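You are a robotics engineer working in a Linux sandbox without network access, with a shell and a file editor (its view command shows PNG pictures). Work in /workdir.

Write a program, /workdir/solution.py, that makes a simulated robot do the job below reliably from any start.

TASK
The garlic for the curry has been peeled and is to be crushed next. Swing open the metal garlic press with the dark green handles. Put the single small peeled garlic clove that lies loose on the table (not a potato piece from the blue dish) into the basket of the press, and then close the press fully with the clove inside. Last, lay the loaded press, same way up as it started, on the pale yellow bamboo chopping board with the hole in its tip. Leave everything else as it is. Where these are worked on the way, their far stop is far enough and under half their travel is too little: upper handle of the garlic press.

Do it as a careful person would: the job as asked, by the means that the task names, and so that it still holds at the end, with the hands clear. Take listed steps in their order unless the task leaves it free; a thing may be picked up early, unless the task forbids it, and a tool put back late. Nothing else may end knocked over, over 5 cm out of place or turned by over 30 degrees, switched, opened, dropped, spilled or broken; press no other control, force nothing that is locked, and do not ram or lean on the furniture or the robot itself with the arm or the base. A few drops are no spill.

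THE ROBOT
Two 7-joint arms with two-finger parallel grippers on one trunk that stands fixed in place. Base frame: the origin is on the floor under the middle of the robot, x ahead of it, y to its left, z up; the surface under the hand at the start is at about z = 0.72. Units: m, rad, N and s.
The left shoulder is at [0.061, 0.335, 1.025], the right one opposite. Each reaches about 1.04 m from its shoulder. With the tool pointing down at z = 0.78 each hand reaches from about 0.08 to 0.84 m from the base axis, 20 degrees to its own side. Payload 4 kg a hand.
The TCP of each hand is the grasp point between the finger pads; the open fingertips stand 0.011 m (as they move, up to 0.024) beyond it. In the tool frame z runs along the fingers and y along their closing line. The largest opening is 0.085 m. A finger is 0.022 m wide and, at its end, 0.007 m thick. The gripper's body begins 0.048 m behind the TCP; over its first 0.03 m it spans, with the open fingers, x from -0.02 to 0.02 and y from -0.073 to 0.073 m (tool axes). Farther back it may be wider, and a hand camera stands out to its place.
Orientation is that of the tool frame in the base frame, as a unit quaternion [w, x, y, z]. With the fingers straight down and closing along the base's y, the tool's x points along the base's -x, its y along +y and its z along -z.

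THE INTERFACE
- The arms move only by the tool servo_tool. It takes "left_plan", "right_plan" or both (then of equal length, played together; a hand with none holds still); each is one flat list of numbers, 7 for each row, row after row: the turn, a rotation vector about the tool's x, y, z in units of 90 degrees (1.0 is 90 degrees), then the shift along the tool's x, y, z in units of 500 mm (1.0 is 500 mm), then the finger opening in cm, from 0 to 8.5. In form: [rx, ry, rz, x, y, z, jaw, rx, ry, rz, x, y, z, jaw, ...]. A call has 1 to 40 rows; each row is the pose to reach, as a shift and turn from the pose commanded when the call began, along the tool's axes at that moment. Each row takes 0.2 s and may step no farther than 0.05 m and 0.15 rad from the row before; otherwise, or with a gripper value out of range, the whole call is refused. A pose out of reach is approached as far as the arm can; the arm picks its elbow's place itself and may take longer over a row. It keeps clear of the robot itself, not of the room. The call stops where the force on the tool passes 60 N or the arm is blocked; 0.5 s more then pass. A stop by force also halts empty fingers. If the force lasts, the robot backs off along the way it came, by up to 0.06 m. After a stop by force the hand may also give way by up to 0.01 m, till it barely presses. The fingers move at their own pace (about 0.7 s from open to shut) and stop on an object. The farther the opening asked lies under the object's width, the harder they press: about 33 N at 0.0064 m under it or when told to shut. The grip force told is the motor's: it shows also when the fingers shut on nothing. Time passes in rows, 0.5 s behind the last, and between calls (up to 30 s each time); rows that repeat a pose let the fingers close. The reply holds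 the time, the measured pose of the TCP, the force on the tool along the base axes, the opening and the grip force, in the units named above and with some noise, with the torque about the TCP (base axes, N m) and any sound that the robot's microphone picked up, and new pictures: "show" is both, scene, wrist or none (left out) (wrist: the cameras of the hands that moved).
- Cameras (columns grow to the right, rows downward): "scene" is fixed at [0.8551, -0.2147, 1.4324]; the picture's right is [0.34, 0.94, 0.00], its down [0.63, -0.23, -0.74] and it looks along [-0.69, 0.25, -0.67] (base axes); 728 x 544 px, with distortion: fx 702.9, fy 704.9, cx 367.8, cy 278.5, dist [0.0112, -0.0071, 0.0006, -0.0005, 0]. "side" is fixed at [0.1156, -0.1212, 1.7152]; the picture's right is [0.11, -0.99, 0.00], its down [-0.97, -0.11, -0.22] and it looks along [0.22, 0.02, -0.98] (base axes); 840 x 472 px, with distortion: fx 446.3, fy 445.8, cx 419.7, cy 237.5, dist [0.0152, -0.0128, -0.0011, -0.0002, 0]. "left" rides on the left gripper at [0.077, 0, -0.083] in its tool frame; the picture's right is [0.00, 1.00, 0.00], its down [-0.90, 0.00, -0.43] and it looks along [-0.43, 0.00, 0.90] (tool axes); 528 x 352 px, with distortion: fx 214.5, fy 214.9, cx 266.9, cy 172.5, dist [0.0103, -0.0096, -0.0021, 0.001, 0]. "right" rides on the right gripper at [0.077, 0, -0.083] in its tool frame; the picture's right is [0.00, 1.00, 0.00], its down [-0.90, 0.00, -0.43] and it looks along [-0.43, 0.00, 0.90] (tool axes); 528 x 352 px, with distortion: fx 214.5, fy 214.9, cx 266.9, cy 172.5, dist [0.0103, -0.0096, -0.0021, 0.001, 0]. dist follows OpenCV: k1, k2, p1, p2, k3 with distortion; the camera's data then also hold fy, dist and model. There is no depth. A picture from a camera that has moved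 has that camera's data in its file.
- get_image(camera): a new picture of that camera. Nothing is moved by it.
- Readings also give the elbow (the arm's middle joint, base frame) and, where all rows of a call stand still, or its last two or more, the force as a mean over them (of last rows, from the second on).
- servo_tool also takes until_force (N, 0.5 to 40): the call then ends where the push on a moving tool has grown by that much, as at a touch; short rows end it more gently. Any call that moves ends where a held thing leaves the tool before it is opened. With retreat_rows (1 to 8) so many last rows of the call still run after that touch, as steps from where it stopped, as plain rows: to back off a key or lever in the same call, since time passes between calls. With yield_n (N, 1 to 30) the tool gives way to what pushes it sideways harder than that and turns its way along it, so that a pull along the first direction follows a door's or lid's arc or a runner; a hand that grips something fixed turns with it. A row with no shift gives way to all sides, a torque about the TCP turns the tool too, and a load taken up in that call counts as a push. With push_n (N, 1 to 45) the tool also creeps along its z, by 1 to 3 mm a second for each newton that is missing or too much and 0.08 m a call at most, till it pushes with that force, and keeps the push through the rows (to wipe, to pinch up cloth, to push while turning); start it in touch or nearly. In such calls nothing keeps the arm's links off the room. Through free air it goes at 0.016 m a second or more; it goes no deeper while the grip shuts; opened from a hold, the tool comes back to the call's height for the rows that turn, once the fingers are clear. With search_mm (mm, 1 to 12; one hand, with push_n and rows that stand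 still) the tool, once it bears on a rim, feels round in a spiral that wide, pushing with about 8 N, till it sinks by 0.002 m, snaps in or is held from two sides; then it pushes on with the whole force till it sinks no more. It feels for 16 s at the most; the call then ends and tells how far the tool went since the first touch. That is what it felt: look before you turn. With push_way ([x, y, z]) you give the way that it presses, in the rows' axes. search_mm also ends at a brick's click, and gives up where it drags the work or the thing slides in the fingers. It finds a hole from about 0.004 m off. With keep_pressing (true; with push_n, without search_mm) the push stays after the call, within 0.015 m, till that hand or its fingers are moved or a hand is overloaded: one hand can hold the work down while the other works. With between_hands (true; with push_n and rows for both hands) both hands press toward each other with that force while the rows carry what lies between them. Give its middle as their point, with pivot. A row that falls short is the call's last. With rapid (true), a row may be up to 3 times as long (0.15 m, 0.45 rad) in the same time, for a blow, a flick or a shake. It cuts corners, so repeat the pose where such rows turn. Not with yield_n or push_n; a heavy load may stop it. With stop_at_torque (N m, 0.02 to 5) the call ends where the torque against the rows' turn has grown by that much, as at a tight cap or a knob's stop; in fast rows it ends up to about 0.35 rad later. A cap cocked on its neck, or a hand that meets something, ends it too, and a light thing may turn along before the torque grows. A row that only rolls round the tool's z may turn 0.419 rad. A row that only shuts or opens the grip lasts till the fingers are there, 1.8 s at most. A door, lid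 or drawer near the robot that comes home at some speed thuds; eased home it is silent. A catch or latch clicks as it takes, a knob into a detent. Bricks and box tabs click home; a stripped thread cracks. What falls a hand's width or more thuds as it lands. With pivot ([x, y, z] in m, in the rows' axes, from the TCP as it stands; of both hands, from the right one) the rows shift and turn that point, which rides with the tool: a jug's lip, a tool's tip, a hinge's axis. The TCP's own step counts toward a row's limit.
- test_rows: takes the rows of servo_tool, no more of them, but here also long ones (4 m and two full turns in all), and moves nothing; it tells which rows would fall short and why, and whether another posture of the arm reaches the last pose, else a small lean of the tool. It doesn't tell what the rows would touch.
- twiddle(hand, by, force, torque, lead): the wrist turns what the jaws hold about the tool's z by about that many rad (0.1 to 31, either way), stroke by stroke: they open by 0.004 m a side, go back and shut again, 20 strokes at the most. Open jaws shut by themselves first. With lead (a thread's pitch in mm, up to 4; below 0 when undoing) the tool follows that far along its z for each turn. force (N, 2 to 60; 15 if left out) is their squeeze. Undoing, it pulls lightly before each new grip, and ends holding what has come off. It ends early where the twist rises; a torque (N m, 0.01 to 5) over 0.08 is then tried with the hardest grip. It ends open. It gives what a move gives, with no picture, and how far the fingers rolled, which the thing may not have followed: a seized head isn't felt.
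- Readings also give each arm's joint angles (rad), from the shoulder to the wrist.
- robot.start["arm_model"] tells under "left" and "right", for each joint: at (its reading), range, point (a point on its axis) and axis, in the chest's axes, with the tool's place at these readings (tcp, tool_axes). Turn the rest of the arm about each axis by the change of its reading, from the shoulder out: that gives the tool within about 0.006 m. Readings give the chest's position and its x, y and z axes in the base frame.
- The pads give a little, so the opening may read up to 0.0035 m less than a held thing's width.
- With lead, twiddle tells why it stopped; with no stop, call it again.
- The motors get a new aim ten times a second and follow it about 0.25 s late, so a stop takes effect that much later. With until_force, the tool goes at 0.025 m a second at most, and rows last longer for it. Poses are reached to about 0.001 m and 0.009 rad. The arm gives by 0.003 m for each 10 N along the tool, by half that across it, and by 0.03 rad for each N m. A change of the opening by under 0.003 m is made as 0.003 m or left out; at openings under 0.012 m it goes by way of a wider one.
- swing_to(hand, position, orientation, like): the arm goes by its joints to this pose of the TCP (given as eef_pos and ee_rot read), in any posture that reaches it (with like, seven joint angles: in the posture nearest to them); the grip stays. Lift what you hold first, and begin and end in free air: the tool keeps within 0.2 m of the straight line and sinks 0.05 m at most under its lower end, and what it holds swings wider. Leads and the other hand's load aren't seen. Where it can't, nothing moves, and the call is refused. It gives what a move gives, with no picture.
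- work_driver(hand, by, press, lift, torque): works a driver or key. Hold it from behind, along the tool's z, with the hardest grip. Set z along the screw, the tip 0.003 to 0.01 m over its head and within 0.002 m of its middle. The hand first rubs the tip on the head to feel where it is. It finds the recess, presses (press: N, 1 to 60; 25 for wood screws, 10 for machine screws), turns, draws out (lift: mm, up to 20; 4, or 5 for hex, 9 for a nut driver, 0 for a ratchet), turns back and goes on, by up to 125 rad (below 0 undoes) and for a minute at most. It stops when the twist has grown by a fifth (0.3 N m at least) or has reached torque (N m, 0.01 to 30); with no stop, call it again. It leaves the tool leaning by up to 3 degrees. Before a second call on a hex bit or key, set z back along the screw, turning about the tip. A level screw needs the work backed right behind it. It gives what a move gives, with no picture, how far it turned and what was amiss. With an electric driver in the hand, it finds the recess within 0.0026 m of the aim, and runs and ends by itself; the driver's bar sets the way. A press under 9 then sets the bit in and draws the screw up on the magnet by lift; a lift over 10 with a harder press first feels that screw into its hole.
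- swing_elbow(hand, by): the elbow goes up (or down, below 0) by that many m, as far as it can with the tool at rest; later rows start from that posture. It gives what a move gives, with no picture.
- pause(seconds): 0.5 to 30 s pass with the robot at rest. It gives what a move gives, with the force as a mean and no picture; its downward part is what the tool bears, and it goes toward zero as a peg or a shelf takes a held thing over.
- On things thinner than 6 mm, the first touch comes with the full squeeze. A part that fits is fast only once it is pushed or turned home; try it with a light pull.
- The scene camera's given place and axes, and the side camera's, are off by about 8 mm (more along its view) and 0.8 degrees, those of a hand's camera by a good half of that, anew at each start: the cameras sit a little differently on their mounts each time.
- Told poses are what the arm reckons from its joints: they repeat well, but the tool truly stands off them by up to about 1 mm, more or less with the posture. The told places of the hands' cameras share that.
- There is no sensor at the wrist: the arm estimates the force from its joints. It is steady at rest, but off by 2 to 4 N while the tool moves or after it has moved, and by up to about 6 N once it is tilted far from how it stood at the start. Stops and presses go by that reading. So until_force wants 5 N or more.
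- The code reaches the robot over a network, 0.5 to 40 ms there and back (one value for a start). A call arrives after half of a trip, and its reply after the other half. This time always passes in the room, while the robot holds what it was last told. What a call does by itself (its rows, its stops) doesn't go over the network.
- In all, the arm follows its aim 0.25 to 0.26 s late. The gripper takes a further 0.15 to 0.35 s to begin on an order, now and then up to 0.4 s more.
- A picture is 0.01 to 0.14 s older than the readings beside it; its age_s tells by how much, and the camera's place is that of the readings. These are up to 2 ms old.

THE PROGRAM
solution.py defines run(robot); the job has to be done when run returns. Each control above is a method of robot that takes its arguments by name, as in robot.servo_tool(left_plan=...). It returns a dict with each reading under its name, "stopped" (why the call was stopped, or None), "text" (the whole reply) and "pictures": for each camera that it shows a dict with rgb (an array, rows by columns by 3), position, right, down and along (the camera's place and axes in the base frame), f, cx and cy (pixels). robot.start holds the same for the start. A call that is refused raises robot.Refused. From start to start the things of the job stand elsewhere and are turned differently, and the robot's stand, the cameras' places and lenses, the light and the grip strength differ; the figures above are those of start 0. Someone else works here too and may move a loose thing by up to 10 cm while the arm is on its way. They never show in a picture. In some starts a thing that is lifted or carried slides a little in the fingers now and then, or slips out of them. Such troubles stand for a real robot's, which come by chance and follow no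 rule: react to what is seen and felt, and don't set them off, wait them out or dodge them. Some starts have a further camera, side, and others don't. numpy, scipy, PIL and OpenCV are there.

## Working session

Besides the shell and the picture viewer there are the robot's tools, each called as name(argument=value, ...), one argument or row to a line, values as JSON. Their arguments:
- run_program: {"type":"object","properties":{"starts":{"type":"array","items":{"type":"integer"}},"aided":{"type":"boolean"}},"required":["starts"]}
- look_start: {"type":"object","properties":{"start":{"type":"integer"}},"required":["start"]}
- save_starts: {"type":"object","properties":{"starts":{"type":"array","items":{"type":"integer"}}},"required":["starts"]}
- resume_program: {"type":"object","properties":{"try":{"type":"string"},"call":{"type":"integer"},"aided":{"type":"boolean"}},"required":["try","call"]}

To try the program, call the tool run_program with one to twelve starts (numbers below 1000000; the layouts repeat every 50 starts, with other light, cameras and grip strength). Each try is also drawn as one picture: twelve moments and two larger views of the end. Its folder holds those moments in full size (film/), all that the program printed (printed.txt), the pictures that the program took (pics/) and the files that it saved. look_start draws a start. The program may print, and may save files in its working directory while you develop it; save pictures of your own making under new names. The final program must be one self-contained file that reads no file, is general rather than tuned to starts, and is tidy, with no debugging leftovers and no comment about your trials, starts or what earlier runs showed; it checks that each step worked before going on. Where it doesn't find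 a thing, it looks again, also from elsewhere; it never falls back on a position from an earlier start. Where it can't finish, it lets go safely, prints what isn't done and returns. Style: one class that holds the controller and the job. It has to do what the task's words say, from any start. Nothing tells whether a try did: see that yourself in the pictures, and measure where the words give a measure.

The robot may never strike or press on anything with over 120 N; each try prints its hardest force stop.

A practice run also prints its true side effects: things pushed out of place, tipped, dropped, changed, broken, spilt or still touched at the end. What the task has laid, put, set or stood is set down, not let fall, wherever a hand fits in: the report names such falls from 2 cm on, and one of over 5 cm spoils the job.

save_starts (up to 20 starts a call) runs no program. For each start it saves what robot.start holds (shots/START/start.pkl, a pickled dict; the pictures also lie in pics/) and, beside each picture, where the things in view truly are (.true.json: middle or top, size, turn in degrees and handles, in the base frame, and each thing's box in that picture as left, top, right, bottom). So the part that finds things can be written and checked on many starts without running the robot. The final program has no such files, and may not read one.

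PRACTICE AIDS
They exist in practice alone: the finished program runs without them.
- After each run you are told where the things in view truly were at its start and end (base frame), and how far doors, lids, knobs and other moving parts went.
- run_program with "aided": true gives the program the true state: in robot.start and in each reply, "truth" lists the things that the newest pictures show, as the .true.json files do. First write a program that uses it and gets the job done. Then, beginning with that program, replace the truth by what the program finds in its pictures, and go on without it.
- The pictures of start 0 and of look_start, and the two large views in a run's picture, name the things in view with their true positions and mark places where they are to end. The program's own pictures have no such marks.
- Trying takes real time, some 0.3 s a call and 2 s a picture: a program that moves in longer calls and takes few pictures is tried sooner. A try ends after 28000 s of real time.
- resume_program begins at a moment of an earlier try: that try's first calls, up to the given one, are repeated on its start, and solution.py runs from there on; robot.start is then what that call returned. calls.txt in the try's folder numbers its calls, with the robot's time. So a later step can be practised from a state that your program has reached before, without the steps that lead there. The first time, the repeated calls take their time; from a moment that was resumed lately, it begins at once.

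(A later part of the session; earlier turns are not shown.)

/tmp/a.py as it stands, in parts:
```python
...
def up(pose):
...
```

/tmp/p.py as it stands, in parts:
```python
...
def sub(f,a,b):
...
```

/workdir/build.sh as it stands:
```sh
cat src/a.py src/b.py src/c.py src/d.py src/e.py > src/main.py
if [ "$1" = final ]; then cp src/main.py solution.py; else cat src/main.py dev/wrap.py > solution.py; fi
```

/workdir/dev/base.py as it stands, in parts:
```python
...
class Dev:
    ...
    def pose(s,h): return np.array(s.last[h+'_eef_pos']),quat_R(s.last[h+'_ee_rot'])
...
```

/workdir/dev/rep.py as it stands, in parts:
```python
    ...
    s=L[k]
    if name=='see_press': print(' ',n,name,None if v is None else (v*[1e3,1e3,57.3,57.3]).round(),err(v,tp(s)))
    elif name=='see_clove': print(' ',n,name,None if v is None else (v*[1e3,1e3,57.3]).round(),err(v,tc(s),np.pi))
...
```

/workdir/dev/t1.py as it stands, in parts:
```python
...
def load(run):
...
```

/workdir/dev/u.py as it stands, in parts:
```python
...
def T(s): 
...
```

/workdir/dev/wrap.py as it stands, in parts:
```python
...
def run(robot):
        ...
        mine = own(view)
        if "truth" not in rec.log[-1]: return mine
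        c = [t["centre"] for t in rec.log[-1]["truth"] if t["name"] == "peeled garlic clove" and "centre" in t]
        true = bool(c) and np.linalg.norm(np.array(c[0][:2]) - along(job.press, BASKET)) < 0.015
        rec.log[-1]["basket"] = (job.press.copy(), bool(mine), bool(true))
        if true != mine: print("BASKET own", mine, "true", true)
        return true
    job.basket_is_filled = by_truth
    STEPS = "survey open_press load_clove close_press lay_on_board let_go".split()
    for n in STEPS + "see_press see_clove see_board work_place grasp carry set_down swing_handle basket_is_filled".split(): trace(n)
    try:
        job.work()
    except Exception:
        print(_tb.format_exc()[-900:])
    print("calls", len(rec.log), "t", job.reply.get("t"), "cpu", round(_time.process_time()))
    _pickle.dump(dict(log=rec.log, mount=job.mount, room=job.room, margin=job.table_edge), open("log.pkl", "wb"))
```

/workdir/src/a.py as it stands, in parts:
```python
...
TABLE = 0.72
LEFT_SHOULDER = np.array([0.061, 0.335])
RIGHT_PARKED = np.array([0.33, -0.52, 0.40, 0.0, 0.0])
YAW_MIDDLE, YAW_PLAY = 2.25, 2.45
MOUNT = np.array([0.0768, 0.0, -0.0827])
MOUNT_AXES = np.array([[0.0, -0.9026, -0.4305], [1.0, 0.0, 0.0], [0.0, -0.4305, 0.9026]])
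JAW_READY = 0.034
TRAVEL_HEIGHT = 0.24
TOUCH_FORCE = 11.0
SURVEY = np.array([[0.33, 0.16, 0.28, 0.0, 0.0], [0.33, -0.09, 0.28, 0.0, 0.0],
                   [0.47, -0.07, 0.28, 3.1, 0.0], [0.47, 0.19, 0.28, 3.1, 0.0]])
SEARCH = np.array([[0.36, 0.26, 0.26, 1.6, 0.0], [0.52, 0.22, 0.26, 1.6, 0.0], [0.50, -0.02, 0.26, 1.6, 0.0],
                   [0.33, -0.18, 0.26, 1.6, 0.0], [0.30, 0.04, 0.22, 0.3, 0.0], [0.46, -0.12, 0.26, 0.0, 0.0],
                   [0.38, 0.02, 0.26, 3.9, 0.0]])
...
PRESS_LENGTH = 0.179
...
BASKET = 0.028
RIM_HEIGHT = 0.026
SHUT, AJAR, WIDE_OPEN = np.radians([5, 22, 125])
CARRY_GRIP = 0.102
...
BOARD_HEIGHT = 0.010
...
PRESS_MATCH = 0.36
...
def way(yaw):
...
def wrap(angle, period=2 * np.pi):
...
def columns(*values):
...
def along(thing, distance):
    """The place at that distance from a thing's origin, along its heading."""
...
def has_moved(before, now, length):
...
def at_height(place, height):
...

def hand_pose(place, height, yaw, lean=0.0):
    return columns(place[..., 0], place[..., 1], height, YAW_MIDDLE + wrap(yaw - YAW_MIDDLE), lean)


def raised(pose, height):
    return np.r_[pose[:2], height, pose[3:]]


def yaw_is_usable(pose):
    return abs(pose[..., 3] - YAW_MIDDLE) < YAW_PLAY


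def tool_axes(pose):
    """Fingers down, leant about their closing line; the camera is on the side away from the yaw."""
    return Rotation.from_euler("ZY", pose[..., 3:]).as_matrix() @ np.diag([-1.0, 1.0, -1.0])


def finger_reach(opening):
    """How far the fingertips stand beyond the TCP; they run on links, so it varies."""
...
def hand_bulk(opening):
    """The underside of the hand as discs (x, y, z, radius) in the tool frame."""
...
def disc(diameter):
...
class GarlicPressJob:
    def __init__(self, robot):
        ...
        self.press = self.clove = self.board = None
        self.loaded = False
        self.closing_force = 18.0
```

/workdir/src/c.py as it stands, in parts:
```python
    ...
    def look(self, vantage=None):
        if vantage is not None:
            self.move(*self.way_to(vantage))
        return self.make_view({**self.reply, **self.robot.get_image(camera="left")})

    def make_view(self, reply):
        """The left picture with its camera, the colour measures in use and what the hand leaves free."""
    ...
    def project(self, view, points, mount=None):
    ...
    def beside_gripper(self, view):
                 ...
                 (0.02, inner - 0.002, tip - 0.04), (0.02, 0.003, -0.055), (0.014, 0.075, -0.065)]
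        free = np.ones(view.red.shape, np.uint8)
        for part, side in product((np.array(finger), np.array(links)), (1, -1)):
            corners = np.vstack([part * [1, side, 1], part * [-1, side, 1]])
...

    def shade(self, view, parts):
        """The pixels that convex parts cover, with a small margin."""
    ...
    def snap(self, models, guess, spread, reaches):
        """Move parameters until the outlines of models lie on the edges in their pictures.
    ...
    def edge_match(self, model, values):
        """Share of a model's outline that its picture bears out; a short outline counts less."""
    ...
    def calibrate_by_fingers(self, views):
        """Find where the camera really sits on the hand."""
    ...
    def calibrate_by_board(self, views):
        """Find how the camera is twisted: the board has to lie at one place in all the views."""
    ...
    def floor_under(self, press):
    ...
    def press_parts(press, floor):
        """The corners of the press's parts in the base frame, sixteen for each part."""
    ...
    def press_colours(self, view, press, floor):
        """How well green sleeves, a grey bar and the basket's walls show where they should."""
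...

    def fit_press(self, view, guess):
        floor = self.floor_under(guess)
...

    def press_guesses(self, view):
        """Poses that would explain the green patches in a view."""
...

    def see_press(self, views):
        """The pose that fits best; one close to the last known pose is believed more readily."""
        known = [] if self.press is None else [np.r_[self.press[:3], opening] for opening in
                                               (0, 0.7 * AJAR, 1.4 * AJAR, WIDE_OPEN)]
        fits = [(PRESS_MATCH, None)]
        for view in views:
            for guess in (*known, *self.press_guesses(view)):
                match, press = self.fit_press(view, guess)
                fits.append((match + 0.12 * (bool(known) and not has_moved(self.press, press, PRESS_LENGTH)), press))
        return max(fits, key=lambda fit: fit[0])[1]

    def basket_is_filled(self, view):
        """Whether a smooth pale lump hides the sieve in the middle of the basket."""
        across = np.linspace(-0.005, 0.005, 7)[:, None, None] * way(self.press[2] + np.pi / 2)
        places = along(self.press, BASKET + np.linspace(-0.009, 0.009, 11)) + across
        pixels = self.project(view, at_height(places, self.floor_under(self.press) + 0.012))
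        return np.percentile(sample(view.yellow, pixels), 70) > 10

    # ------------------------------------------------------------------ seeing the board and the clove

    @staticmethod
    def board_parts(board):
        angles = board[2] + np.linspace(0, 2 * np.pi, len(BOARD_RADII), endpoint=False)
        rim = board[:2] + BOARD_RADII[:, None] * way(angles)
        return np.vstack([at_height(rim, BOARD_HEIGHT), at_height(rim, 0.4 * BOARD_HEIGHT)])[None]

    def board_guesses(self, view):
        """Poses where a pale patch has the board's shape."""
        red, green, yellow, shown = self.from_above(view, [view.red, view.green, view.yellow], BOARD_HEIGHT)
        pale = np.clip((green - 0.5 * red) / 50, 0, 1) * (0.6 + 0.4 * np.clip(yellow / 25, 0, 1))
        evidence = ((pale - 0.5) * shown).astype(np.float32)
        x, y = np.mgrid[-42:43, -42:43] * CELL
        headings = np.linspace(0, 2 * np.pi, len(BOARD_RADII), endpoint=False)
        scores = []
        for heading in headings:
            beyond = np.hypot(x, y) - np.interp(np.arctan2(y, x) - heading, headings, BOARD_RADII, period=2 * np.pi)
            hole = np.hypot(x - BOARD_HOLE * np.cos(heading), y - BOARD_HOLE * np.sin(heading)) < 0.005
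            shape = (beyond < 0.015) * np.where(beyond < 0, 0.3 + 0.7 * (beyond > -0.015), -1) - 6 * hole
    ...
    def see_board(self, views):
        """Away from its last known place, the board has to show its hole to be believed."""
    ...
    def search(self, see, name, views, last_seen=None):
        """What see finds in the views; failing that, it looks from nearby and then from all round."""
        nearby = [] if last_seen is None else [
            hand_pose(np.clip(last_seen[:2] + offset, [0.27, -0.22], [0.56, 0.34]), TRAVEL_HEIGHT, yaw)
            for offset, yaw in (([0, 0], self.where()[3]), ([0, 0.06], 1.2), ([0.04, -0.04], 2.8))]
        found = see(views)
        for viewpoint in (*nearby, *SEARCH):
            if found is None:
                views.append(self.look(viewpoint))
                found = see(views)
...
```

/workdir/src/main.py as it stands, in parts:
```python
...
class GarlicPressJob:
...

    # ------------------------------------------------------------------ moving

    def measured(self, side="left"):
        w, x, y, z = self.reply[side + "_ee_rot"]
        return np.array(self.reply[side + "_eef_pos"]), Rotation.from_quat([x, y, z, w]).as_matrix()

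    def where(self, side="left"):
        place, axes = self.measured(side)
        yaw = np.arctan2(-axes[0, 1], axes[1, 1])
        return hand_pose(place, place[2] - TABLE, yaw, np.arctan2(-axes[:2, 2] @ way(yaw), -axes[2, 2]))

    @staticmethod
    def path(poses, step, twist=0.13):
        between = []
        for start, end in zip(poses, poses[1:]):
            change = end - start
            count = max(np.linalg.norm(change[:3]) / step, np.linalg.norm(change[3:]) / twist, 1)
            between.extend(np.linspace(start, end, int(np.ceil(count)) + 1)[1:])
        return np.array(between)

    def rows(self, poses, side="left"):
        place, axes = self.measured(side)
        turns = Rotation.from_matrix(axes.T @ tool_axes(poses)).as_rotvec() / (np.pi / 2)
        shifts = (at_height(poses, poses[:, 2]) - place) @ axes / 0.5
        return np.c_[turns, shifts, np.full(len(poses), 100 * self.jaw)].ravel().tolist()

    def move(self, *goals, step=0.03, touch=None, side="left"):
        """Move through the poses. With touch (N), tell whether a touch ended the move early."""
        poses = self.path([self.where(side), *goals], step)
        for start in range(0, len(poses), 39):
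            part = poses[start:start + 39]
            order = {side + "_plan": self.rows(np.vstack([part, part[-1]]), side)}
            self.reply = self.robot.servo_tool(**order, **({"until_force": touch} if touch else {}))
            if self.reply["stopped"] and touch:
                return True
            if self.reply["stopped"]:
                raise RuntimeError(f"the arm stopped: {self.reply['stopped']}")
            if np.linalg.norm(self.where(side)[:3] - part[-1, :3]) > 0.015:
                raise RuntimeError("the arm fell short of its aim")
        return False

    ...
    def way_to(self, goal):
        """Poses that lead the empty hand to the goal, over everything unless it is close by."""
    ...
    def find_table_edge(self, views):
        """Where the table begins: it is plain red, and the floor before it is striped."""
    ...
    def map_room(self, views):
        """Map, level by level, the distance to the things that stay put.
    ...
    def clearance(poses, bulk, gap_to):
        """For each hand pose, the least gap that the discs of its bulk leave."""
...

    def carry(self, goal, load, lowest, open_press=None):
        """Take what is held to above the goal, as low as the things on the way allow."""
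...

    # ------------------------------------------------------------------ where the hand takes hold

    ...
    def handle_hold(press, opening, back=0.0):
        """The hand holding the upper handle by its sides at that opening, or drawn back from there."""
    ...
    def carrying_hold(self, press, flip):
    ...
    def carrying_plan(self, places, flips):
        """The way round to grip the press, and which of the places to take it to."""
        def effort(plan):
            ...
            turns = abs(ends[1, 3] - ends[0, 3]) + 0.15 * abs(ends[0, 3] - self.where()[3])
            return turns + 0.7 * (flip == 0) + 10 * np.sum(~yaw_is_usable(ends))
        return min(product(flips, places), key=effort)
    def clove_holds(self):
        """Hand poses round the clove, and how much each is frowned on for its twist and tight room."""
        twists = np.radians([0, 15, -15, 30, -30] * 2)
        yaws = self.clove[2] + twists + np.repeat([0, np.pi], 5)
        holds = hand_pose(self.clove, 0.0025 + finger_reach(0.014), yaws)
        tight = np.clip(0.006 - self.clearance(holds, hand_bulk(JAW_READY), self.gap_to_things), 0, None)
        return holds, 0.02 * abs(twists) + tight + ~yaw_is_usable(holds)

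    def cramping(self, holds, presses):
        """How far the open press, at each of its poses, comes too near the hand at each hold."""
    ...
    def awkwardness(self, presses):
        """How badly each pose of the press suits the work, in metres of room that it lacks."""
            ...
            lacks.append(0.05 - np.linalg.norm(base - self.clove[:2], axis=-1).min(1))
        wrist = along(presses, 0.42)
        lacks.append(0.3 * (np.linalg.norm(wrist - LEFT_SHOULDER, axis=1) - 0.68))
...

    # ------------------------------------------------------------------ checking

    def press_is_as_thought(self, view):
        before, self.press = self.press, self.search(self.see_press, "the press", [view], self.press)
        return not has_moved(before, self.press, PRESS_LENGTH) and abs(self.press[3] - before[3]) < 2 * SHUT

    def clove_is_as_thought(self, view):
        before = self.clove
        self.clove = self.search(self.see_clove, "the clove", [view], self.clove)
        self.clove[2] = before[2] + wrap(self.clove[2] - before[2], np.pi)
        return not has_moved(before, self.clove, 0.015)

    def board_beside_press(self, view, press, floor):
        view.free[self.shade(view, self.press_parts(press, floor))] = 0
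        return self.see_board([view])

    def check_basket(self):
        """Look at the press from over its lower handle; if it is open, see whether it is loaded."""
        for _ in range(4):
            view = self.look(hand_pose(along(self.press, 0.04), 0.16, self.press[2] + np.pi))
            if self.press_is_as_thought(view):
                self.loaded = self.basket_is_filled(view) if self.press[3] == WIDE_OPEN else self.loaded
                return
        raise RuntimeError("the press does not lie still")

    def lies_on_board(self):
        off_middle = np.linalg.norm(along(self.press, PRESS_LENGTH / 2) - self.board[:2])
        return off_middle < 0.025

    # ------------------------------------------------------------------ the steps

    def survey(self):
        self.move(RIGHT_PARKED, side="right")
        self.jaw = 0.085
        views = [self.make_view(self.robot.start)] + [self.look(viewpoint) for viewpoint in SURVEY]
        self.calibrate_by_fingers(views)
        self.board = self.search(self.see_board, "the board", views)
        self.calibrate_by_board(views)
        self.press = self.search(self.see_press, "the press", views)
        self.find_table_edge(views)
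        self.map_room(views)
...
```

```bash
cd /workdir; python3 - <<'EOF'
import pickle,numpy as np
o=pickle.load(open('runs/027_start8/sweep.pkl','rb'))
S=np.array([.061,.335])
for press,s,p,res,q,dt in sorted(o,key=lambda a:a[0][2]):
    w=press[:2]+.42*np.array([np.cos(press[2]),np.sin(press[2])])
    r=['ok' if 'every' in x else x[x.find('(')-12:][:100] for x in res]
    print((press[:3]*[1e3,1e3,57.3]).round(),'s %3.0f p %3.0f'%(1e3*s,1e3*p),'wrist',(w*1e3).round(),round(dt,1),r)
EOF
```

```text
[263.  24. 214.] s   7 p 371 wrist [ -85. -211.] 3.0 ['ok', 'ok']
[286. -25. 214.] s  18 p 424 wrist [ -61. -263.] 2.8 ['ok', 'ok']
[304.  -6. 216.] s   0 p 419 wrist [ -37. -250.] 2.9 ['ok', 'ok']
[264.  53. 217.] s  10 p 347 wrist [ -70. -201.] 3.2 ['ok', 'ok']
[320.  -1. 218.] s   4 p 425 wrist [ -10. -261.] 2.8 ['row 3, 4, 5 (row 3: the arm would meet the other arm; short by 0.052 m and 0.227 rad; another postur', ' row 12, 13 (row 12: the arm would meet the other arm; short by 0.023 m and 0.157 rad; no clear post']
[323.  16. 220.] s   4 p 413 wrist [   2. -254.] 2.8 ['row 3, 4, 5 (row 3: the arm would meet the other arm; short by 0.04 m and 0.175 rad; another posture', ' row 12, 13 (row 12: the arm would meet the other arm; short by 0.012 m and 0.07 rad; no clear postu']
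[350. -63. 221.] s  45 p 490 wrist [  35. -340.] 2.7 [' 2, 3, 4, 5 (row 2: the arm would meet the other arm; short by 0.039 m and 0.175 rad; another postur', ' 11, 12, 13 (row 11: the arm would meet the other arm; short by 0.005 m and 0.035 rad; no clear post']
[340.  44. 222.] s -11 p 403 wrist [  30. -239.] 2.9 ['t: row 3, 4 (row 3: the arm would meet the other arm; short by 0.025 m and 0.122 rad; another postur', 'ort: row 13 (row 13: the arm would meet the other arm; short by 0.027 m and 0.0 rad; no clear postur']
[343. -83. 227.] s 115 p 492 wrist [  58. -391.] 2.7 [" 2, 3, 4, 5 (row 1: the arm would meet the robot's body; short by 0.004 m and 0.017 rad; another pos", ' 11, 12, 13 (row 11: the arm would meet the other arm; short by 0.008 m and 0.052 rad; no clear post']
[339. 122. 227.] s -31 p 349 wrist [  55. -187.] 3.2 ['ok', 'ok']
[301. -74. 228.] s 144 p 451 wrist [  20. -386.] 2.7 [' 3, 4, 5, 6 (row 1: the arm would meet the other arm; short by 0.017 m and 0.07 rad; another posture', ' 11, 12, 13 (row 11: the arm would meet the other arm; short by 0.018 m and 0.122 rad; no clear post']
[402.  80. 230.] s -26 p 425 wrist [ 130. -240.] 2.8 ['ok', 'ok']
[406.  22. 230.] s  19 p 465 wrist [ 137. -300.] 2.7 ['hort: row 3 (row 3: the arm would meet the other arm; short by 0.025 m and 0.122 rad; another postur', 'ort: row 13 (row 13: the arm would meet the other arm; short by 0.03 m and 0.0 rad; no clear posture']
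[312. 122. 232.] s  15 p 329 wrist [  56. -211.] 3.3 ['ok', 'ok']
[262. 122. 234.] s  53 p 288 wrist [  14. -217.] 4.1 ['ok', 'ok']
[261.  61. 234.] s 104 p 322 wrist [  14. -278.] 3.3 ['row 3, 4, 5 (row 3: the arm would meet the other arm; short by 0.048 m and 0.209 rad; another postur', ' row 12, 13 (row 12: the arm would meet the other arm; short by 0.022 m and 0.14 rad; no clear postu']
[374. 119. 234.] s  -8 p 380 wrist [ 129. -221.] 3.0 ['ok', 'ok']
[344. 122. 236.] s  16 p 354 wrist [ 106. -224.] 3.3 ['ok', 'ok']
[310.   7. 236.] s 132 p 390 wrist [  74. -341.] 2.7 [' 2, 3, 4, 5 (row 2: the arm would meet the other arm; short by 0.004 m and 0.017 rad; another postur', ' row 12, 13 (row 12: the arm would meet the other arm; short by 0.043 m and 0.279 rad; no clear post']
[268. 133. 239.] s  65 p 282 wrist [  49. -226.] 3.9 ['ok', 'ok']
[281. 117. 239.] s  76 p 300 wrist [  67. -244.] 3.8 ['hort: row 3 (row 3: the arm would meet the other arm; short by 0.015 m and 0.07 rad; another posture', 'ort: row 13 (row 13: the arm would meet the other arm; short by 0.019 m and 0.0 rad; no clear postur']
[438. 126. 241.] s  -2 p 431 wrist [ 233. -241.] 2.8 ['ok', 'ok']
[405.  13. 241.] s 117 p 457 wrist [ 203. -356.] 2.5 ['ok', 'ok']
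[440.  67. 244.] s  75 p 458 wrist [ 256. -311.] 2.6 ['ok', 'ok']
[386.  31. 245.] s 134 p 424 wrist [ 205. -348.] 2.7 ['ok', 'ok']
[298.  92. 246.] s 123 p 317 wrist [ 124. -290.] 3.6 ['t: row 3, 4 (row 3: the arm would meet the other arm; short by 0.035 m and 0.157 rad; another postur', 'ort: row 13 (row 13: the arm would meet the other arm; short by 0.04 m and 0.0 rad; no clear posture']
[371. 214. 246.] s -17 p 332 wrist [ 198. -169.] 3.4 ['ok', 'ok']
[380.  48. 246.] s 132 p 409 wrist [ 209. -336.] 2.9 ['ok', 'ok']
[427.  30. 246.] s 132 p 458 wrist [ 258. -355.] 2.5 ['ok', 'ok']
[424. 224. 248.] s -33 p 378 wrist [ 266. -165.] 3.0 ['ok', 'ok']
[485.  63. 251.] s 116 p 490 wrist [ 346. -333.] 2.8 ['ok', 'ok']
[331.  82. 252.] s 157 p 336 wrist [ 201. -317.] 3.2 ['ok', 'ok']
[518. 142. 252.] s  46 p 494 wrist [ 392. -258.] 2.5 ['ok', 'ok']
[490. 149. 253.] s  52 p 464 wrist [ 367. -252.] 2.7 ['ok', 'ok']
[323. 109. 253.] s 142 p 316 wrist [ 203. -294.] 3.5 ['ok', 'ok']
[309. 183. 255.] s  82 p 279 wrist [ 201. -222.] 4.1 ['ok', 'ok']
[354. 211. 256.] s  47 p 315 wrist [ 249. -196.] 3.5 ['ok', 'ok']
[428. 101. 257.] s 143 p 411 wrist [ 331. -308.] 2.8 ['ok', 'ok']
[360. 222. 257.] s  43 p 316 wrist [ 266. -187.] 3.4 ['ok', 'ok']
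[340. 198. 259.] s  79 p 300 wrist [ 257. -214.] 3.6 ['ok', 'ok']
[408. 263. 260.] s  12 p 354 wrist [ 336. -151.] 3.2 ['ok', 'ok']
[508. 162. 260.] s  95 p 470 wrist [ 438. -252.] 2.8 ['ok', 'ok']
[490. 145. 261.] s 119 p 454 wrist [ 423. -269.] 2.7 ['ok', 'ok']
[504. 229. 262.] s  47 p 453 wrist [ 449. -188.] 2.6 ['ok', 'ok']
[383. 155. 263.] s 137 p 343 wrist [ 329. -262.] 3.3 ['ok', 'ok']
[336. 242. 263.] s  59 p 284 wrist [ 285. -175.] 3.6 ['ok', 'ok']
[443. 301. 265.] s  -0 p 384 wrist [ 405. -118.] 2.9 ['ok', 'ok']
[334. 296. 266.] s  18 p 276 wrist [ 303. -122.] 3.8 ['ok', 'ok']
[399. 302. 267.] s  13 p 339 wrist [ 373. -118.] 3.2 ['ok', 'ok']
[384. 323. 267.] s  -6 p 323 wrist [361. -96.] 3.4 ['ok', 'ok']
[329. 293. 267.] s  28 p 269 wrist [ 308. -126.] 3.8 ['ok', 'ok']
[550. 225. 268.] s  92 p 493 wrist [ 536. -194.] 2.5 ['ok', 'ok']
[355. 190. 270.] s 143 p 295 wrist [ 352. -230.] 3.8 ['ok', 'ok']
[475. 215. 271.] s 128 p 412 wrist [ 483. -205.] 2.7 ['ok', 'ok']
[435. 181. 271.] s 161 p 371 wrist [ 443. -239.] 3.0 ['ok', 'ok']
[469. 357. 271.] s -14 p 408 wrist [478. -63.] 2.9 ['ok', 'ok']
[495. 187. 272.] s 159 p 430 wrist [ 506. -233.] 2.9 ['ok', 'ok']
[466. 227. 273.] s 127 p 400 wrist [ 485. -193.] 3.0 ['ok', 'ok']
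[533. 227. 273.] s 131 p 466 wrist [ 553. -193.] 2.7 ['ok', 'ok']
[350. 249. 274.] s 106 p 283 wrist [ 379. -170.] 4.0 ['ok', 'ok']
[436. 208. 274.] s 152 p 365 wrist [ 465. -211.] 3.2 ['ok', 'ok']
[332. 313. 274.] s  42 p 268 wrist [ 364. -105.] 3.9 ['ok', 'ok']
[498. 344. 276.] s  35 p 436 wrist [540. -73.] 2.8 ['ok', 'ok']
[467. 242. 277.] s 145 p 391 wrist [ 521. -175.] 3.0 ['ok', 'ok']
[372. 337. 279.] s  47 p 308 wrist [439. -78.] 3.5 ['ok', 'ok']
[391. 258. 281.] s 140 p 309 wrist [ 474. -153.] 3.4 ['ok', 'ok']
[359. 295. 282.] s 101 p 284 wrist [ 446. -116.] 3.8 ['ok', 'ok']
[380. 290. 282.] s 111 p 302 wrist [ 468. -121.] 3.3 ['ok', 'ok']
[541. 324. 282.] s 111 p 467 wrist [629. -87.] 2.7 ['ok', 'ok']
[376. 269. 283.] s 133 p 292 wrist [ 468. -140.] 3.8 ['ok', 'ok']
```

```bash
cd /workdir; cp -r src old/src_ctx4a; cat > /tmp/e.py <<'EOF'
exec(open('dev/p.py').read())
# ---------------- a
sub('src/a.py','YAW_MIDDLE, YAW_PLAY = 2.25, 2.45\n','')
sub('src/a.py','TRAVEL_HEIGHT = 0.24\nTOUCH_FORCE = 11.0','TRAVEL_HEIGHT = 0.25\nCARRY_LIFT = 0.04\nTOUCH_FORCE = 10.0')
between('src/a.py','def hand_pose(','def raised(','''def easy_yaw(place):
    """The hand's yaw that puts the arm's last joint in the middle of its range."""
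    return np.pi + np.arctan2(place[..., 1] - LEFT_SHOULDER[1], place[..., 0] - LEFT_SHOULDER[0])


def hand_pose(place, height, yaw, lean=0.0):
    return columns(place[..., 0], place[..., 1], height, easy_yaw(place) + wrap(yaw - easy_yaw(place)), lean)


def viewpoint(place, yaw):
    return hand_pose(np.clip(place[:2], [0.27, -0.22], [0.58, 0.34]), TRAVEL_HEIGHT, yaw)


''')
between('src/a.py','def yaw_is_usable','def tool_axes','''def upright_above(pose):
    return np.r_[pose[:2], max(pose[2], TRAVEL_HEIGHT), pose[3], 0]


def twist(pose):
    return abs(pose[..., 3] - easy_yaw(pose))


''')
sub('src/a.py','MOUNT = np','TWIST_LIMIT = 2.8\nMOUNT = np')
sub('src/a.py','        self.loaded = False\n','        self.empty_basket = None\n        self.settled = self.loaded = False\n')
# ---------------- b
open('src/b.py','w').write('''    # ------------------------------------------------------------------ moving

    def measured(self):
        w, x, y, z = self.reply["left_ee_rot"]
        return np.array(self.reply["left_eef_pos"]), Rotation.from_quat([x, y, z, w]).as_matrix()

    def where(self):
        place, axes = self.measured()
        yaw = np.arctan2(-axes[0, 1], axes[1, 1])
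        return hand_pose(place, place[2] - TABLE, yaw, np.arctan2(-axes[:2, 2] @ way(yaw), -axes[2, 2]))

    @staticmethod
    def path(poses, step):
        between = []
        for start, end in zip(poses, poses[1:]):
            change = end - start
            count = max(np.linalg.norm(change[:3]) / step, np.linalg.norm(change[3:]) / 0.13, 1)
            between.extend(np.linspace(start, end, int(np.ceil(count)) + 1)[1:])
        return np.array(between)

    def rows(self, poses):
        place, axes = self.measured()
        turns = Rotation.from_matrix(axes.T @ tool_axes(poses)).as_rotvec() / (np.pi / 2)
        shifts = (at_height(poses, poses[:, 2]) - place) @ axes / 0.5
        return np.c_[turns, shifts, np.full(len(poses), 100 * self.jaw)].ravel().tolist()

    def move(self, *goals, step=0.03, touch=None):
        """Move through the poses. With touch (N), tell whether a touch ended the move early."""
        poses = self.path([self.where(), *goals], step)
        for start in range(0, len(poses), 39):
            part = poses[start:start + 39]
            feeling = {"until_force": touch} if touch else {}
            self.reply = self.robot.servo_tool(left_plan=self.rows(np.vstack([part, part[-1]])), **feeling)
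            if self.reply["stopped"] and touch:
                return True
            if self.reply["stopped"]:
                raise RuntimeError(f"the arm stopped ({self.reply['stopped']})")
            if np.linalg.norm(self.where()[:3] - part[-1, :3]) > 0.015:
                raise RuntimeError("the arm fell short of its aim")
        return False

    def swing(self, side, pose, posture):
        x, y, z, w = Rotation.from_matrix(tool_axes(pose)).as_quat().tolist()
        self.reply = self.robot.swing_to(hand=side, position=at_height(pose, pose[2]).tolist(),
                                         orientation=[w, x, y, z], like=[float(angle) for angle in posture])

    def rise(self):
        here = self.where()
        if here[2] < TRAVEL_HEIGHT - 0.01:
            self.move(upright_above(here))

    def go_to(self, goal):
        """Lead the empty hand to the goal; unless that is close by, over everything and elbow up."""
        here = self.where()
        if np.linalg.norm(goal[:2] - here[:2]) > 0.02 or abs(goal[3:] - here[3:]).max() > 0.25:
            self.rise()
            middle = easy_yaw(goal)
            self.swing("left", upright_above(goal), [np.pi - middle, 0.4, 0, 1.6, 0, 1.1, middle - goal[3]])
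        self.move(goal)

    def grip(self, opening):
        self.jaw = opening
        self.reply = self.robot.servo_tool(left_plan=[0.0] * 6 + [100 * opening])

    def holds(self):
        return self.reply["left_gripper_width"] > self.jaw + 0.002

    def reach_round(self, hold, name):
        """Bring the open fingers round a thing; they may find the board under it."""
        if self.move(hold, step=0.008, touch=TOUCH_FORCE):
            here = self.where()
            if abs(here[2] - hold[2] - BOARD_HEIGHT / 2) > 0.006 or hold[4] != 0:
                raise RuntimeError(f"the fingers met something on their way to {name}")
            self.move(raised(here, here[2] + 0.002))

    def grasp(self, name, narrowest, widest):
        self.grip(narrowest - 0.005)
        if not narrowest < self.reply["left_gripper_width"] < widest:
            raise RuntimeError(f"the fingers did not close on {name}")

    def set_down(self, hold, opening):
        self.move(hold, step=0.004, touch=TOUCH_FORCE)
        self.grip(opening)
        self.resting_height = None

    def back_off(self, distance):
        here = self.where()
        self.move(here - distance * np.r_[tool_axes(here)[:, 2], 0, 0], step=0.015)

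    def let_go(self):
        """Put down what is carried, open the fingers and lift the hand clear."""
        if self.resting_height is not None and self.holds():
            self.move(raised(self.where(), self.resting_height), step=0.004, touch=TOUCH_FORCE)
        self.resting_height = None
        self.grip(max(self.jaw, JAW_READY, min(self.reply["left_gripper_width"] + 0.008, 0.085)))
        if self.where()[2] < TRAVEL_HEIGHT - 0.01:
            self.back_off(0.04)
            self.rise()

''')
# ---------------- c
sub('src/c.py','self.move(*self.way_to(vantage))','self.go_to(vantage)')
sub('src/c.py','''        free = np.ones(view.red.shape, np.uint8)
        for part, side in product((np.array(finger), np.array(links)), (1, -1)):''','''        clove = [(0.017, y, tip + z) for y in (0, inner) for z in (0.003, -0.012)]
        free = np.ones(view.red.shape, np.uint8)
        for part, side in product(map(np.array, [finger, links] + [clove] * (view.jaw < 0.018)), (1, -1)):''')
between('src/c.py','    def fit_press','    def press_guesses','''    def fit_press(self, view, guess, swings=False):
        """The pose near a guess and how well it fits. Seen from below, the press shows no colours."""
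        floor = self.floor_under(guess)
        model = (view.glow, lambda press: self.project(view, self.press_parts(press, floor)),
                 partial(self.silhouette, view))
        press = self.snap([model], guess, [0.02, 0.02, 0.2, 0.2 if swings else 1e-4], (8, 5, 3, 2))
        press[3] = np.clip(press[3], 0, WIDE_OPEN) if swings else guess[3]
        colours = self.press_colours(view, press, floor) if view.tool[2, 2] < -0.5 else 0.8
        return self.edge_match(model, press) * colours, press

''')
between('src/c.py','    def see_press','    def basket_is_filled','''    def see_press(self, views):
        """The pose that fits best and leaves the least green unexplained."""
        known = [] if self.press is None else [np.r_[self.press[:3], opening] for opening in
                                               (0, 0.7 * AJAR, 1.4 * AJAR, WIDE_OPEN)]
        fits = [(0, None)]
        for view in views:
            green = ndimage.binary_opening(view.sleeve * view.free > 0.5, disc(5))
            for guess in (*known, *self.press_guesses(view)):
                swings = 0 < guess[3] < WIDE_OPEN
                match, press = self.fit_press(view, guess, swings)
                if match > PRESS_MATCH:
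                    sleeves = self.shade(view, self.press_parts(press, self.floor_under(press))[:2])
                    press[3] *= press[3] > SHUT
                    fits.append((match + 0.3 * np.sum(green & sleeves) / (green.sum() + 1) - 0.04 * swings, press))
        return max(fits, key=lambda fit: fit[0])[1]

    def follow_press(self, view):
        """The press near its last known pose and as far open; None if the view doesn't show it."""
        slid = [np.r_[guess[:3], self.press[3]] for guess in self.press_guesses(view)
                if abs(wrap(guess[2] - self.press[2])) < 0.8 and abs(guess[3] - self.press[3]) < AJAR / 2]
        fits = [(PRESS_MATCH, None)]
        for guess in (self.press, *slid):
            match, press = self.fit_press(view, guess)
            fits.append((match + 0.08 * (not has_moved(self.press, press, PRESS_LENGTH)), press))
        return max(fits, key=lambda fit: fit[0])[1]

    def press_sag(self, view, flip):
        """How far the carried press has slid down in the fingers."""
        here = self.where()
        heading, lift = here[3] - flip, here[2] - self.resting_height
        model = (view.glow, lambda values: self.project(view, self.press_parts(np.r_[values[:3], 0], values[3])),
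                 partial(self.silhouette, view))
        guesses = [np.r_[here[:2] - CARRY_GRIP * way(heading), heading, lift - sag] for sag in (0, 0.012, 0.025)]
        fits = [self.snap([model], guess, [0.001, 0.001, 0.03, 0.02], (6, 4, 3, 2)) for guess in guesses]
        return lift - max(fits, key=partial(self.edge_match, model))[3]

''')
between('src/c.py','        nearby = [] if last_seen','        found = see(views)\n        for','''        nearby = [] if last_seen is None else [
            viewpoint(last_seen[:2] + offset, yaw) for offset, yaw in (([0, 0], 2.2), ([0, 0.04], 0.7), ([0.04, -0.04], 3.6))]
''')
sub('src/c.py','''for viewpoint in (*nearby, *SEARCH):
            if found is None:
                views.append(self.look(viewpoint))''','''for vantage in (*nearby, *SEARCH):
            if found is None:
                views.append(self.look(vantage))''')
# ---------------- d
between('src/d.py','    def carry(','    # ------------------------------------------------------------------ where the hand takes','''    def route(self, goal, load, open_press):
        """A way for what is held to above the goal, round the things in between rather than over them."""
        here, bulk = self.where(), np.vstack([hand_bulk(self.jaw), load])
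        vias = [here[:2], goal[:2]] + [(here[:2] + goal[:2]) / 2 + 0.04 * np.array(offset)
                                       for offset in product(range(-3, 4), repeat=2)]
        lifts = [0.02] * (open_press is None) + [CARRY_LIFT, 0.047, 0.065, 0.09, 0.19]
        best = np.inf, None
        for lift, via, shares in product(lifts, vias, ((0, 1), (0, 0), (1, 1), (0.5, 0.5))):
            height = self.resting_height + lift
            turning = [np.r_[via, height, here[3] + share * (goal[3] - here[3]), 0] for share in shares]
            route = [raised(here, height), *turning, raised(goal, height)]
            cost = height + 0.03 * (np.linalg.norm(via - here[:2]) + np.linalg.norm(via - goal[:2]))
            if cost < best[0]:
                poses = self.path([route[0], *route], 0.015)
                gaps = self.clearance(poses, bulk, self.gap_to_things)
                if open_press is not None:
                    gaps = np.minimum(gaps, self.clearance(poses, bulk, partial(self.gap_to_open_press, press=open_press)))
                wanted = min(0.012, gaps[0], gaps[-1])
                off_table = max(min(self.table_edge + 0.05, here[0], goal[0]) - via[0], 0)
                cost += 20 * max(wanted - gaps.min(), 0) + 20 * max(-gaps.min(), 0) + 5 * off_table
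                cost += 10 * (twist(poses).max() > TWIST_LIMIT + 0.1)
                best = min(best, (cost, route), key=lambda option: option[0])
        return [raised(pose, max(pose[2], self.resting_height + CARRY_LIFT)) for pose in best[1]]

    def carry(self, goal, load, open_press=None, has_slid=lambda: False):
        """Carry in short legs, and see after each that the load still sits in the fingers."""
        poses = self.path([self.where(), *self.route(goal, load, open_press)], 0.016)
        for leg in np.array_split(poses, -(-len(poses) // 5)):
            self.move(*leg)
            if not self.holds() or has_slid():
                raise RuntimeError("the load has slipped")

''')
sub('src/d.py','10 * np.sum(~yaw_is_usable(ends))','10 * np.sum(twist(ends) > TWIST_LIMIT)')
sub('src/d.py','tight + ~yaw_is_usable(holds)','tight + (twist(holds) > TWIST_LIMIT)')
sub('src/d.py','''        twists = np.radians([0, 15, -15, 30, -30] * 2)
        yaws = self.clove[2] + twists''','''        skews = np.radians([0, 15, -15, 30, -30] * 2)
        yaws = self.clove[2] + skews''')
sub('src/d.py','0.02 * abs(twists)','0.02 * abs(skews)')
sub('src/d.py','for its twist and','for its skew and')
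between('src/d.py','        wrist = along(presses, 0.42)',None,'''        return np.clip(lacks, 0, None).sum(0) + 0.004 * self.strain(presses) ** 2

    @staticmethod
    def strain(presses):
        """Up to 1, the arm follows the handle's whole swing with room to spare in its joints.

        That is so while the hinge lies in an ellipse, as seen from the shoulder along the press,
        and the wrist keeps off the other shoulder.
        """
        ahead, aside = (np.sum((presses[:, :2] - LEFT_SHOULDER) * way(presses[:, 2] + turn), 1) for turn in (0, np.pi / 2))
        to_other_shoulder = np.linalg.norm(along(presses, 0.42) - LEFT_SHOULDER * [1, -1], axis=1)
        strain = np.maximum(np.hypot((ahead - 0.07) / 0.105, (aside - 0.38) / 0.125), 0.14 / to_other_shoulder)
        return np.where((strain < 1) & (abs(wrap(presses[:, 2] - np.radians(255))) < 0.5), strain, np.inf)

    def work_place(self):
        """The best pose for working the press; None if it lies well enough as it is."""
        grid = np.mgrid[0.24:0.62:0.01, -0.04:0.34:0.01, 230:281:5, :1].reshape(4, -1).T * [1, 1, np.pi / 180, 0]
        grid = grid[self.strain(grid) < 0.88] + [0, 0, 0, self.press[3]]
        costs = self.awkwardness(grid) + 0.01 * np.linalg.norm(grid[:, :2] - self.press[:2], axis=1)
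        return None if self.awkwardness(self.press[None])[0] < costs.min() + 0.012 else grid[costs.argmin()]

''')
# ---------------- e
open('src/e.py','w').write('''    # ------------------------------------------------------------------ checking

    def confirm_press(self, vantage=None):
        """Look, and go on only if the press is where it was thought to be."""
        view = self.look(vantage)
        before, now = self.press, self.follow_press(view)
        self.press = before if now is None else now
        if now is None or has_moved(before, now, PRESS_LENGTH):
            raise RuntimeError("the press is not where it was")
        return view

    def confirm_clove(self, vantage):
        before = self.clove
        self.clove = self.search(self.see_clove, "the clove", [self.look(vantage)], self.clove)
        self.clove[2] = before[2] + wrap(self.clove[2] - before[2], np.pi)
        if has_moved(before, self.clove, 0.015):
            raise RuntimeError("the clove is not where it was")

    def board_beside_press(self, view, press, floor):
        view.free[self.shade(view, self.press_parts(press, floor))] = 0
        return self.see_board([view])

    def take_stock(self):
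        """Look at the press from its side, where its opening shows, then at what it lies on or holds."""
        sides = [viewpoint(along(self.press, 0.045) - 0.03 * way(yaw), yaw) for yaw in self.press[2] + np.radians([90, -90])]
        view = self.look(min(sides, key=twist))
        before, self.press = self.press, self.search(self.see_press, "the press", [view], self.press)
        if has_moved(before, self.press, PRESS_LENGTH):
            return
        if self.floor_under(self.press):
            board = self.board_beside_press(view, self.press, BOARD_HEIGHT)
            self.board = board if board is not None else self.search(self.see_board, "the board", [], self.board)
        elif self.press[3] == WIDE_OPEN and np.isfinite(self.strain(self.press[None])):
            view = self.confirm_press(hand_pose(along(self.press, 0.045), 0.11, self.press[2] + np.pi))
            self.loaded = self.basket_is_filled(view)
        self.settled = True

    def lies_on_board(self):
        off_middle = np.linalg.norm(along(self.press, PRESS_LENGTH / 2) - self.board[:2])
        return off_middle < 0.025

    # ------------------------------------------------------------------ the steps

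    def survey(self):
        self.swing("right", RIGHT_PARKED, self.reply["right_joint angles"])
        self.jaw = 0.085
        views = [self.make_view(self.robot.start)] + [self.look(vantage) for vantage in SURVEY]
        self.calibrate_by_fingers(views)
        self.board = self.search(self.see_board, "the board", views)
        self.calibrate_by_board(views)
        self.press = self.search(self.see_press, "the press", views)
        self.find_table_edge(views)
        self.map_room(views)
        self.clove = self.search(self.see_clove, "the clove", views)
        self.jaw = JAW_READY

    def pick_up_press(self, places):
        """Grip the press from above, and give the way round that it is gripped."""
        flip, _ = self.carrying_plan(places, (np.pi, 0))
        for height in (0.15, 0.08):
            self.confirm_press(raised(self.carrying_hold(self.press, flip), height))
        self.move(raised(self.carrying_hold(self.press, flip), 0.072))
        self.reach_round(self.carrying_hold(self.press, flip), "the press")
        self.confirm_press()
        self.grasp("the press", 0.017, 0.027)
        self.resting_height = self.where()[2] - self.floor_under(self.press)
        return flip

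    def carry_press(self, place, flip):
        lengths = np.linspace(0.005, PRESS_LENGTH - 0.008, 9)
        load = columns((lengths - CARRY_GRIP) * -np.cos(flip), 0, self.resting_height, np.where(lengths < 0.06, 0.018, 0.013))
        try:
            self.carry(self.carrying_hold(place, flip), load, has_slid=lambda: self.press_sag(self.look(), flip) > 0.01)
        finally:
            here = self.where()
            self.press = np.r_[here[:2] - CARRY_GRIP * way(here[3] - flip), here[3] - flip, self.press[3]]

    def put_down_press(self, flip):
        self.set_down(self.carrying_hold(self.press, flip), JAW_READY)
        self.back_off(0.05)

    def lies_ready(self):
        """Whether the press can be worked where it lies; if not, it is laid elsewhere."""
        place = self.work_place()
        if place is not None:
            flip = self.pick_up_press([place])
            self.carry_press(place, flip)
            self.put_down_press(flip)
        return place is None

    def take_handle(self):
        self.confirm_press(self.handle_hold(self.press, self.press[3], 0.04))
        self.move(self.handle_hold(self.press, self.press[3], 0.04))
        self.reach_round(self.handle_hold(self.press, self.press[3]), "the upper handle")
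        self.confirm_press()
        self.grasp("the upper handle", 0.017, 0.027)

    def swing_handle(self, start, end, pace=0.06, touch=None):
        openings = np.linspace(start, end, int(abs(end - start) / pace) + 2)[1:]
        return self.move(*[self.handle_hold(self.press, opening) for opening in openings], touch=touch)

    def leave_handle(self):
        self.grip(JAW_READY)
        self.back_off(0.045)

    def open_press(self):
        if self.lies_ready():
            self.take_handle()
            self.swing_handle(self.press[3], WIDE_OPEN - 0.035)
            self.leave_handle()

    def pick_up_clove(self):
        holds, frowns = self.clove_holds()
        turns = abs(holds[:, 3] - hand_pose(self.press, 0, self.press[2] + np.pi)[3])
        choice = np.argmin(frowns + 2 * self.cramping(holds, self.press[None])[:, 0] + 0.001 * turns)
        for height in (0.15, 0.075):
            self.confirm_clove(raised(self.clove_holds()[0][choice], height))
        hold = self.clove_holds()[0][choice]
        self.go_to(raised(hold, 0.05))
        self.reach_round(hold, "the clove")
        self.grasp("the clove", 0.0115, 0.02)
        self.resting_height = hold[2]
        return hold

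    def over_basket(self, distance=BASKET, lift=0.0):
        return hand_pose(along(self.press, distance), RIM_HEIGHT + 0.0015 + finger_reach(0.014) + lift, self.press[2] + np.pi)

    def load_clove(self):
        if not self.lies_ready():
            return
        origin = self.pick_up_clove()
        load = [(0, 0, origin[2], 0.014)]
        self.carry(self.over_basket(), load, self.press)
        try:
            self.confirm_press()
        except RuntimeError:
            self.carry(origin, load, self.press)
            raise
        self.move(self.over_basket(lift=0.01))
        self.set_down(self.over_basket(), 0.022)
        self.move(self.over_basket(0.06, 0.04), step=0.015)
        self.jaw = JAW_READY

    def close_press(self):
        if not self.lies_ready():
            return
        self.take_handle()
        pressing_from = min(self.press[3], np.radians(40))
        self.swing_handle(self.press[3], pressing_from)
        if self.swing_handle(pressing_from, np.radians(8), pace=0.02, touch=self.closing_force):
            self.closing_force = min(self.closing_force + 5, 35)
        self.leave_handle()
        self.robot.pause(seconds=1.5)

    def board_places(self):
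        return [np.r_[along(self.board, 0.004) - PRESS_LENGTH / 2 * way(heading), heading, 0]
                for heading in self.board[2] + np.array([0, np.pi])]

    def lay_on_board(self):
        self.board = self.search(self.see_board, "the board", [self.look(viewpoint(self.board, 2.2))], self.board)
        flip = self.pick_up_press(self.board_places())
        origin = self.press
        for _ in range(4):
            self.carry_press(self.carrying_plan(self.board_places(), [flip])[1], flip)
            board = self.board_beside_press(self.look(), self.press, self.where()[2] - self.resting_height)
            if board is None:
                break
            before, self.board = self.board, board
            if not has_moved(before, board, 0.05):
                self.put_down_press(flip)
                return
        self.carry_press(origin, flip)
        raise RuntimeError("the board is not where it was")

    def next_step(self):
        """What is to be done now, and its name; None once the job is done."""
        if self.clove is None:
            return self.survey, "finding the press, the clove and the board"
        if not self.loaded and self.press[3] < WIDE_OPEN:
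            return self.open_press, "opening the press"
        if not self.loaded:
            return self.load_clove, "putting the clove into the basket"
        if self.press[3] > 0:
            return self.close_press, "closing the press"
        if not self.lies_on_board():
            return self.lay_on_board, "laying the press on the board"
        return None

    def work(self):
        setbacks = Counter()
        for _ in range(60):
            step = self.next_step()
            if self.clove is not None and not self.settled:
                step = self.take_stock, "checking the press"
            if step is None or max(setbacks.values(), default=0) > 4:
                break
            self.settled = False
            try:
                step[0]()
            except (RuntimeError, self.robot.Refused) as trouble:
                setbacks[str(trouble)] += 1
                print(f"While {step[1]}: {trouble}.")
                self.let_go()
        self.let_go()
        print("The loaded press lies shut on the board." if step is None else f"Not done: {step[1]} and what follows it.")


def run(robot):
    GarlicPressJob(robot).work()
''')
sub('dev/wrap.py','"survey open_press','"survey take_stock open_press')
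sub('dev/wrap.py','"see_press see_clove','"see_press follow_press press_sag see_clove')
sub('dev/rep.py',"if name=='see_press'","if name=='press_sag': print(' ',n,name,round(1e3*float(val),1),[T(s).get('garlic press',{}).get(k) for k in ('centre','tilt')],'h',(np.array(json.loads(hand))*[1e3,1e3,1e3,57.3,57.3]).round())\n    elif name in('see_press','follow_press')")
EOF
python3 /tmp/e.py; bash build.sh; python3 -m pyflakes src/main.py 2>&1 | head; grep -n "way_to\|yaw_is_usable\|feel_to\|YAW_" src/main.py
```

```text
python3.13: No module named pyflakes
```

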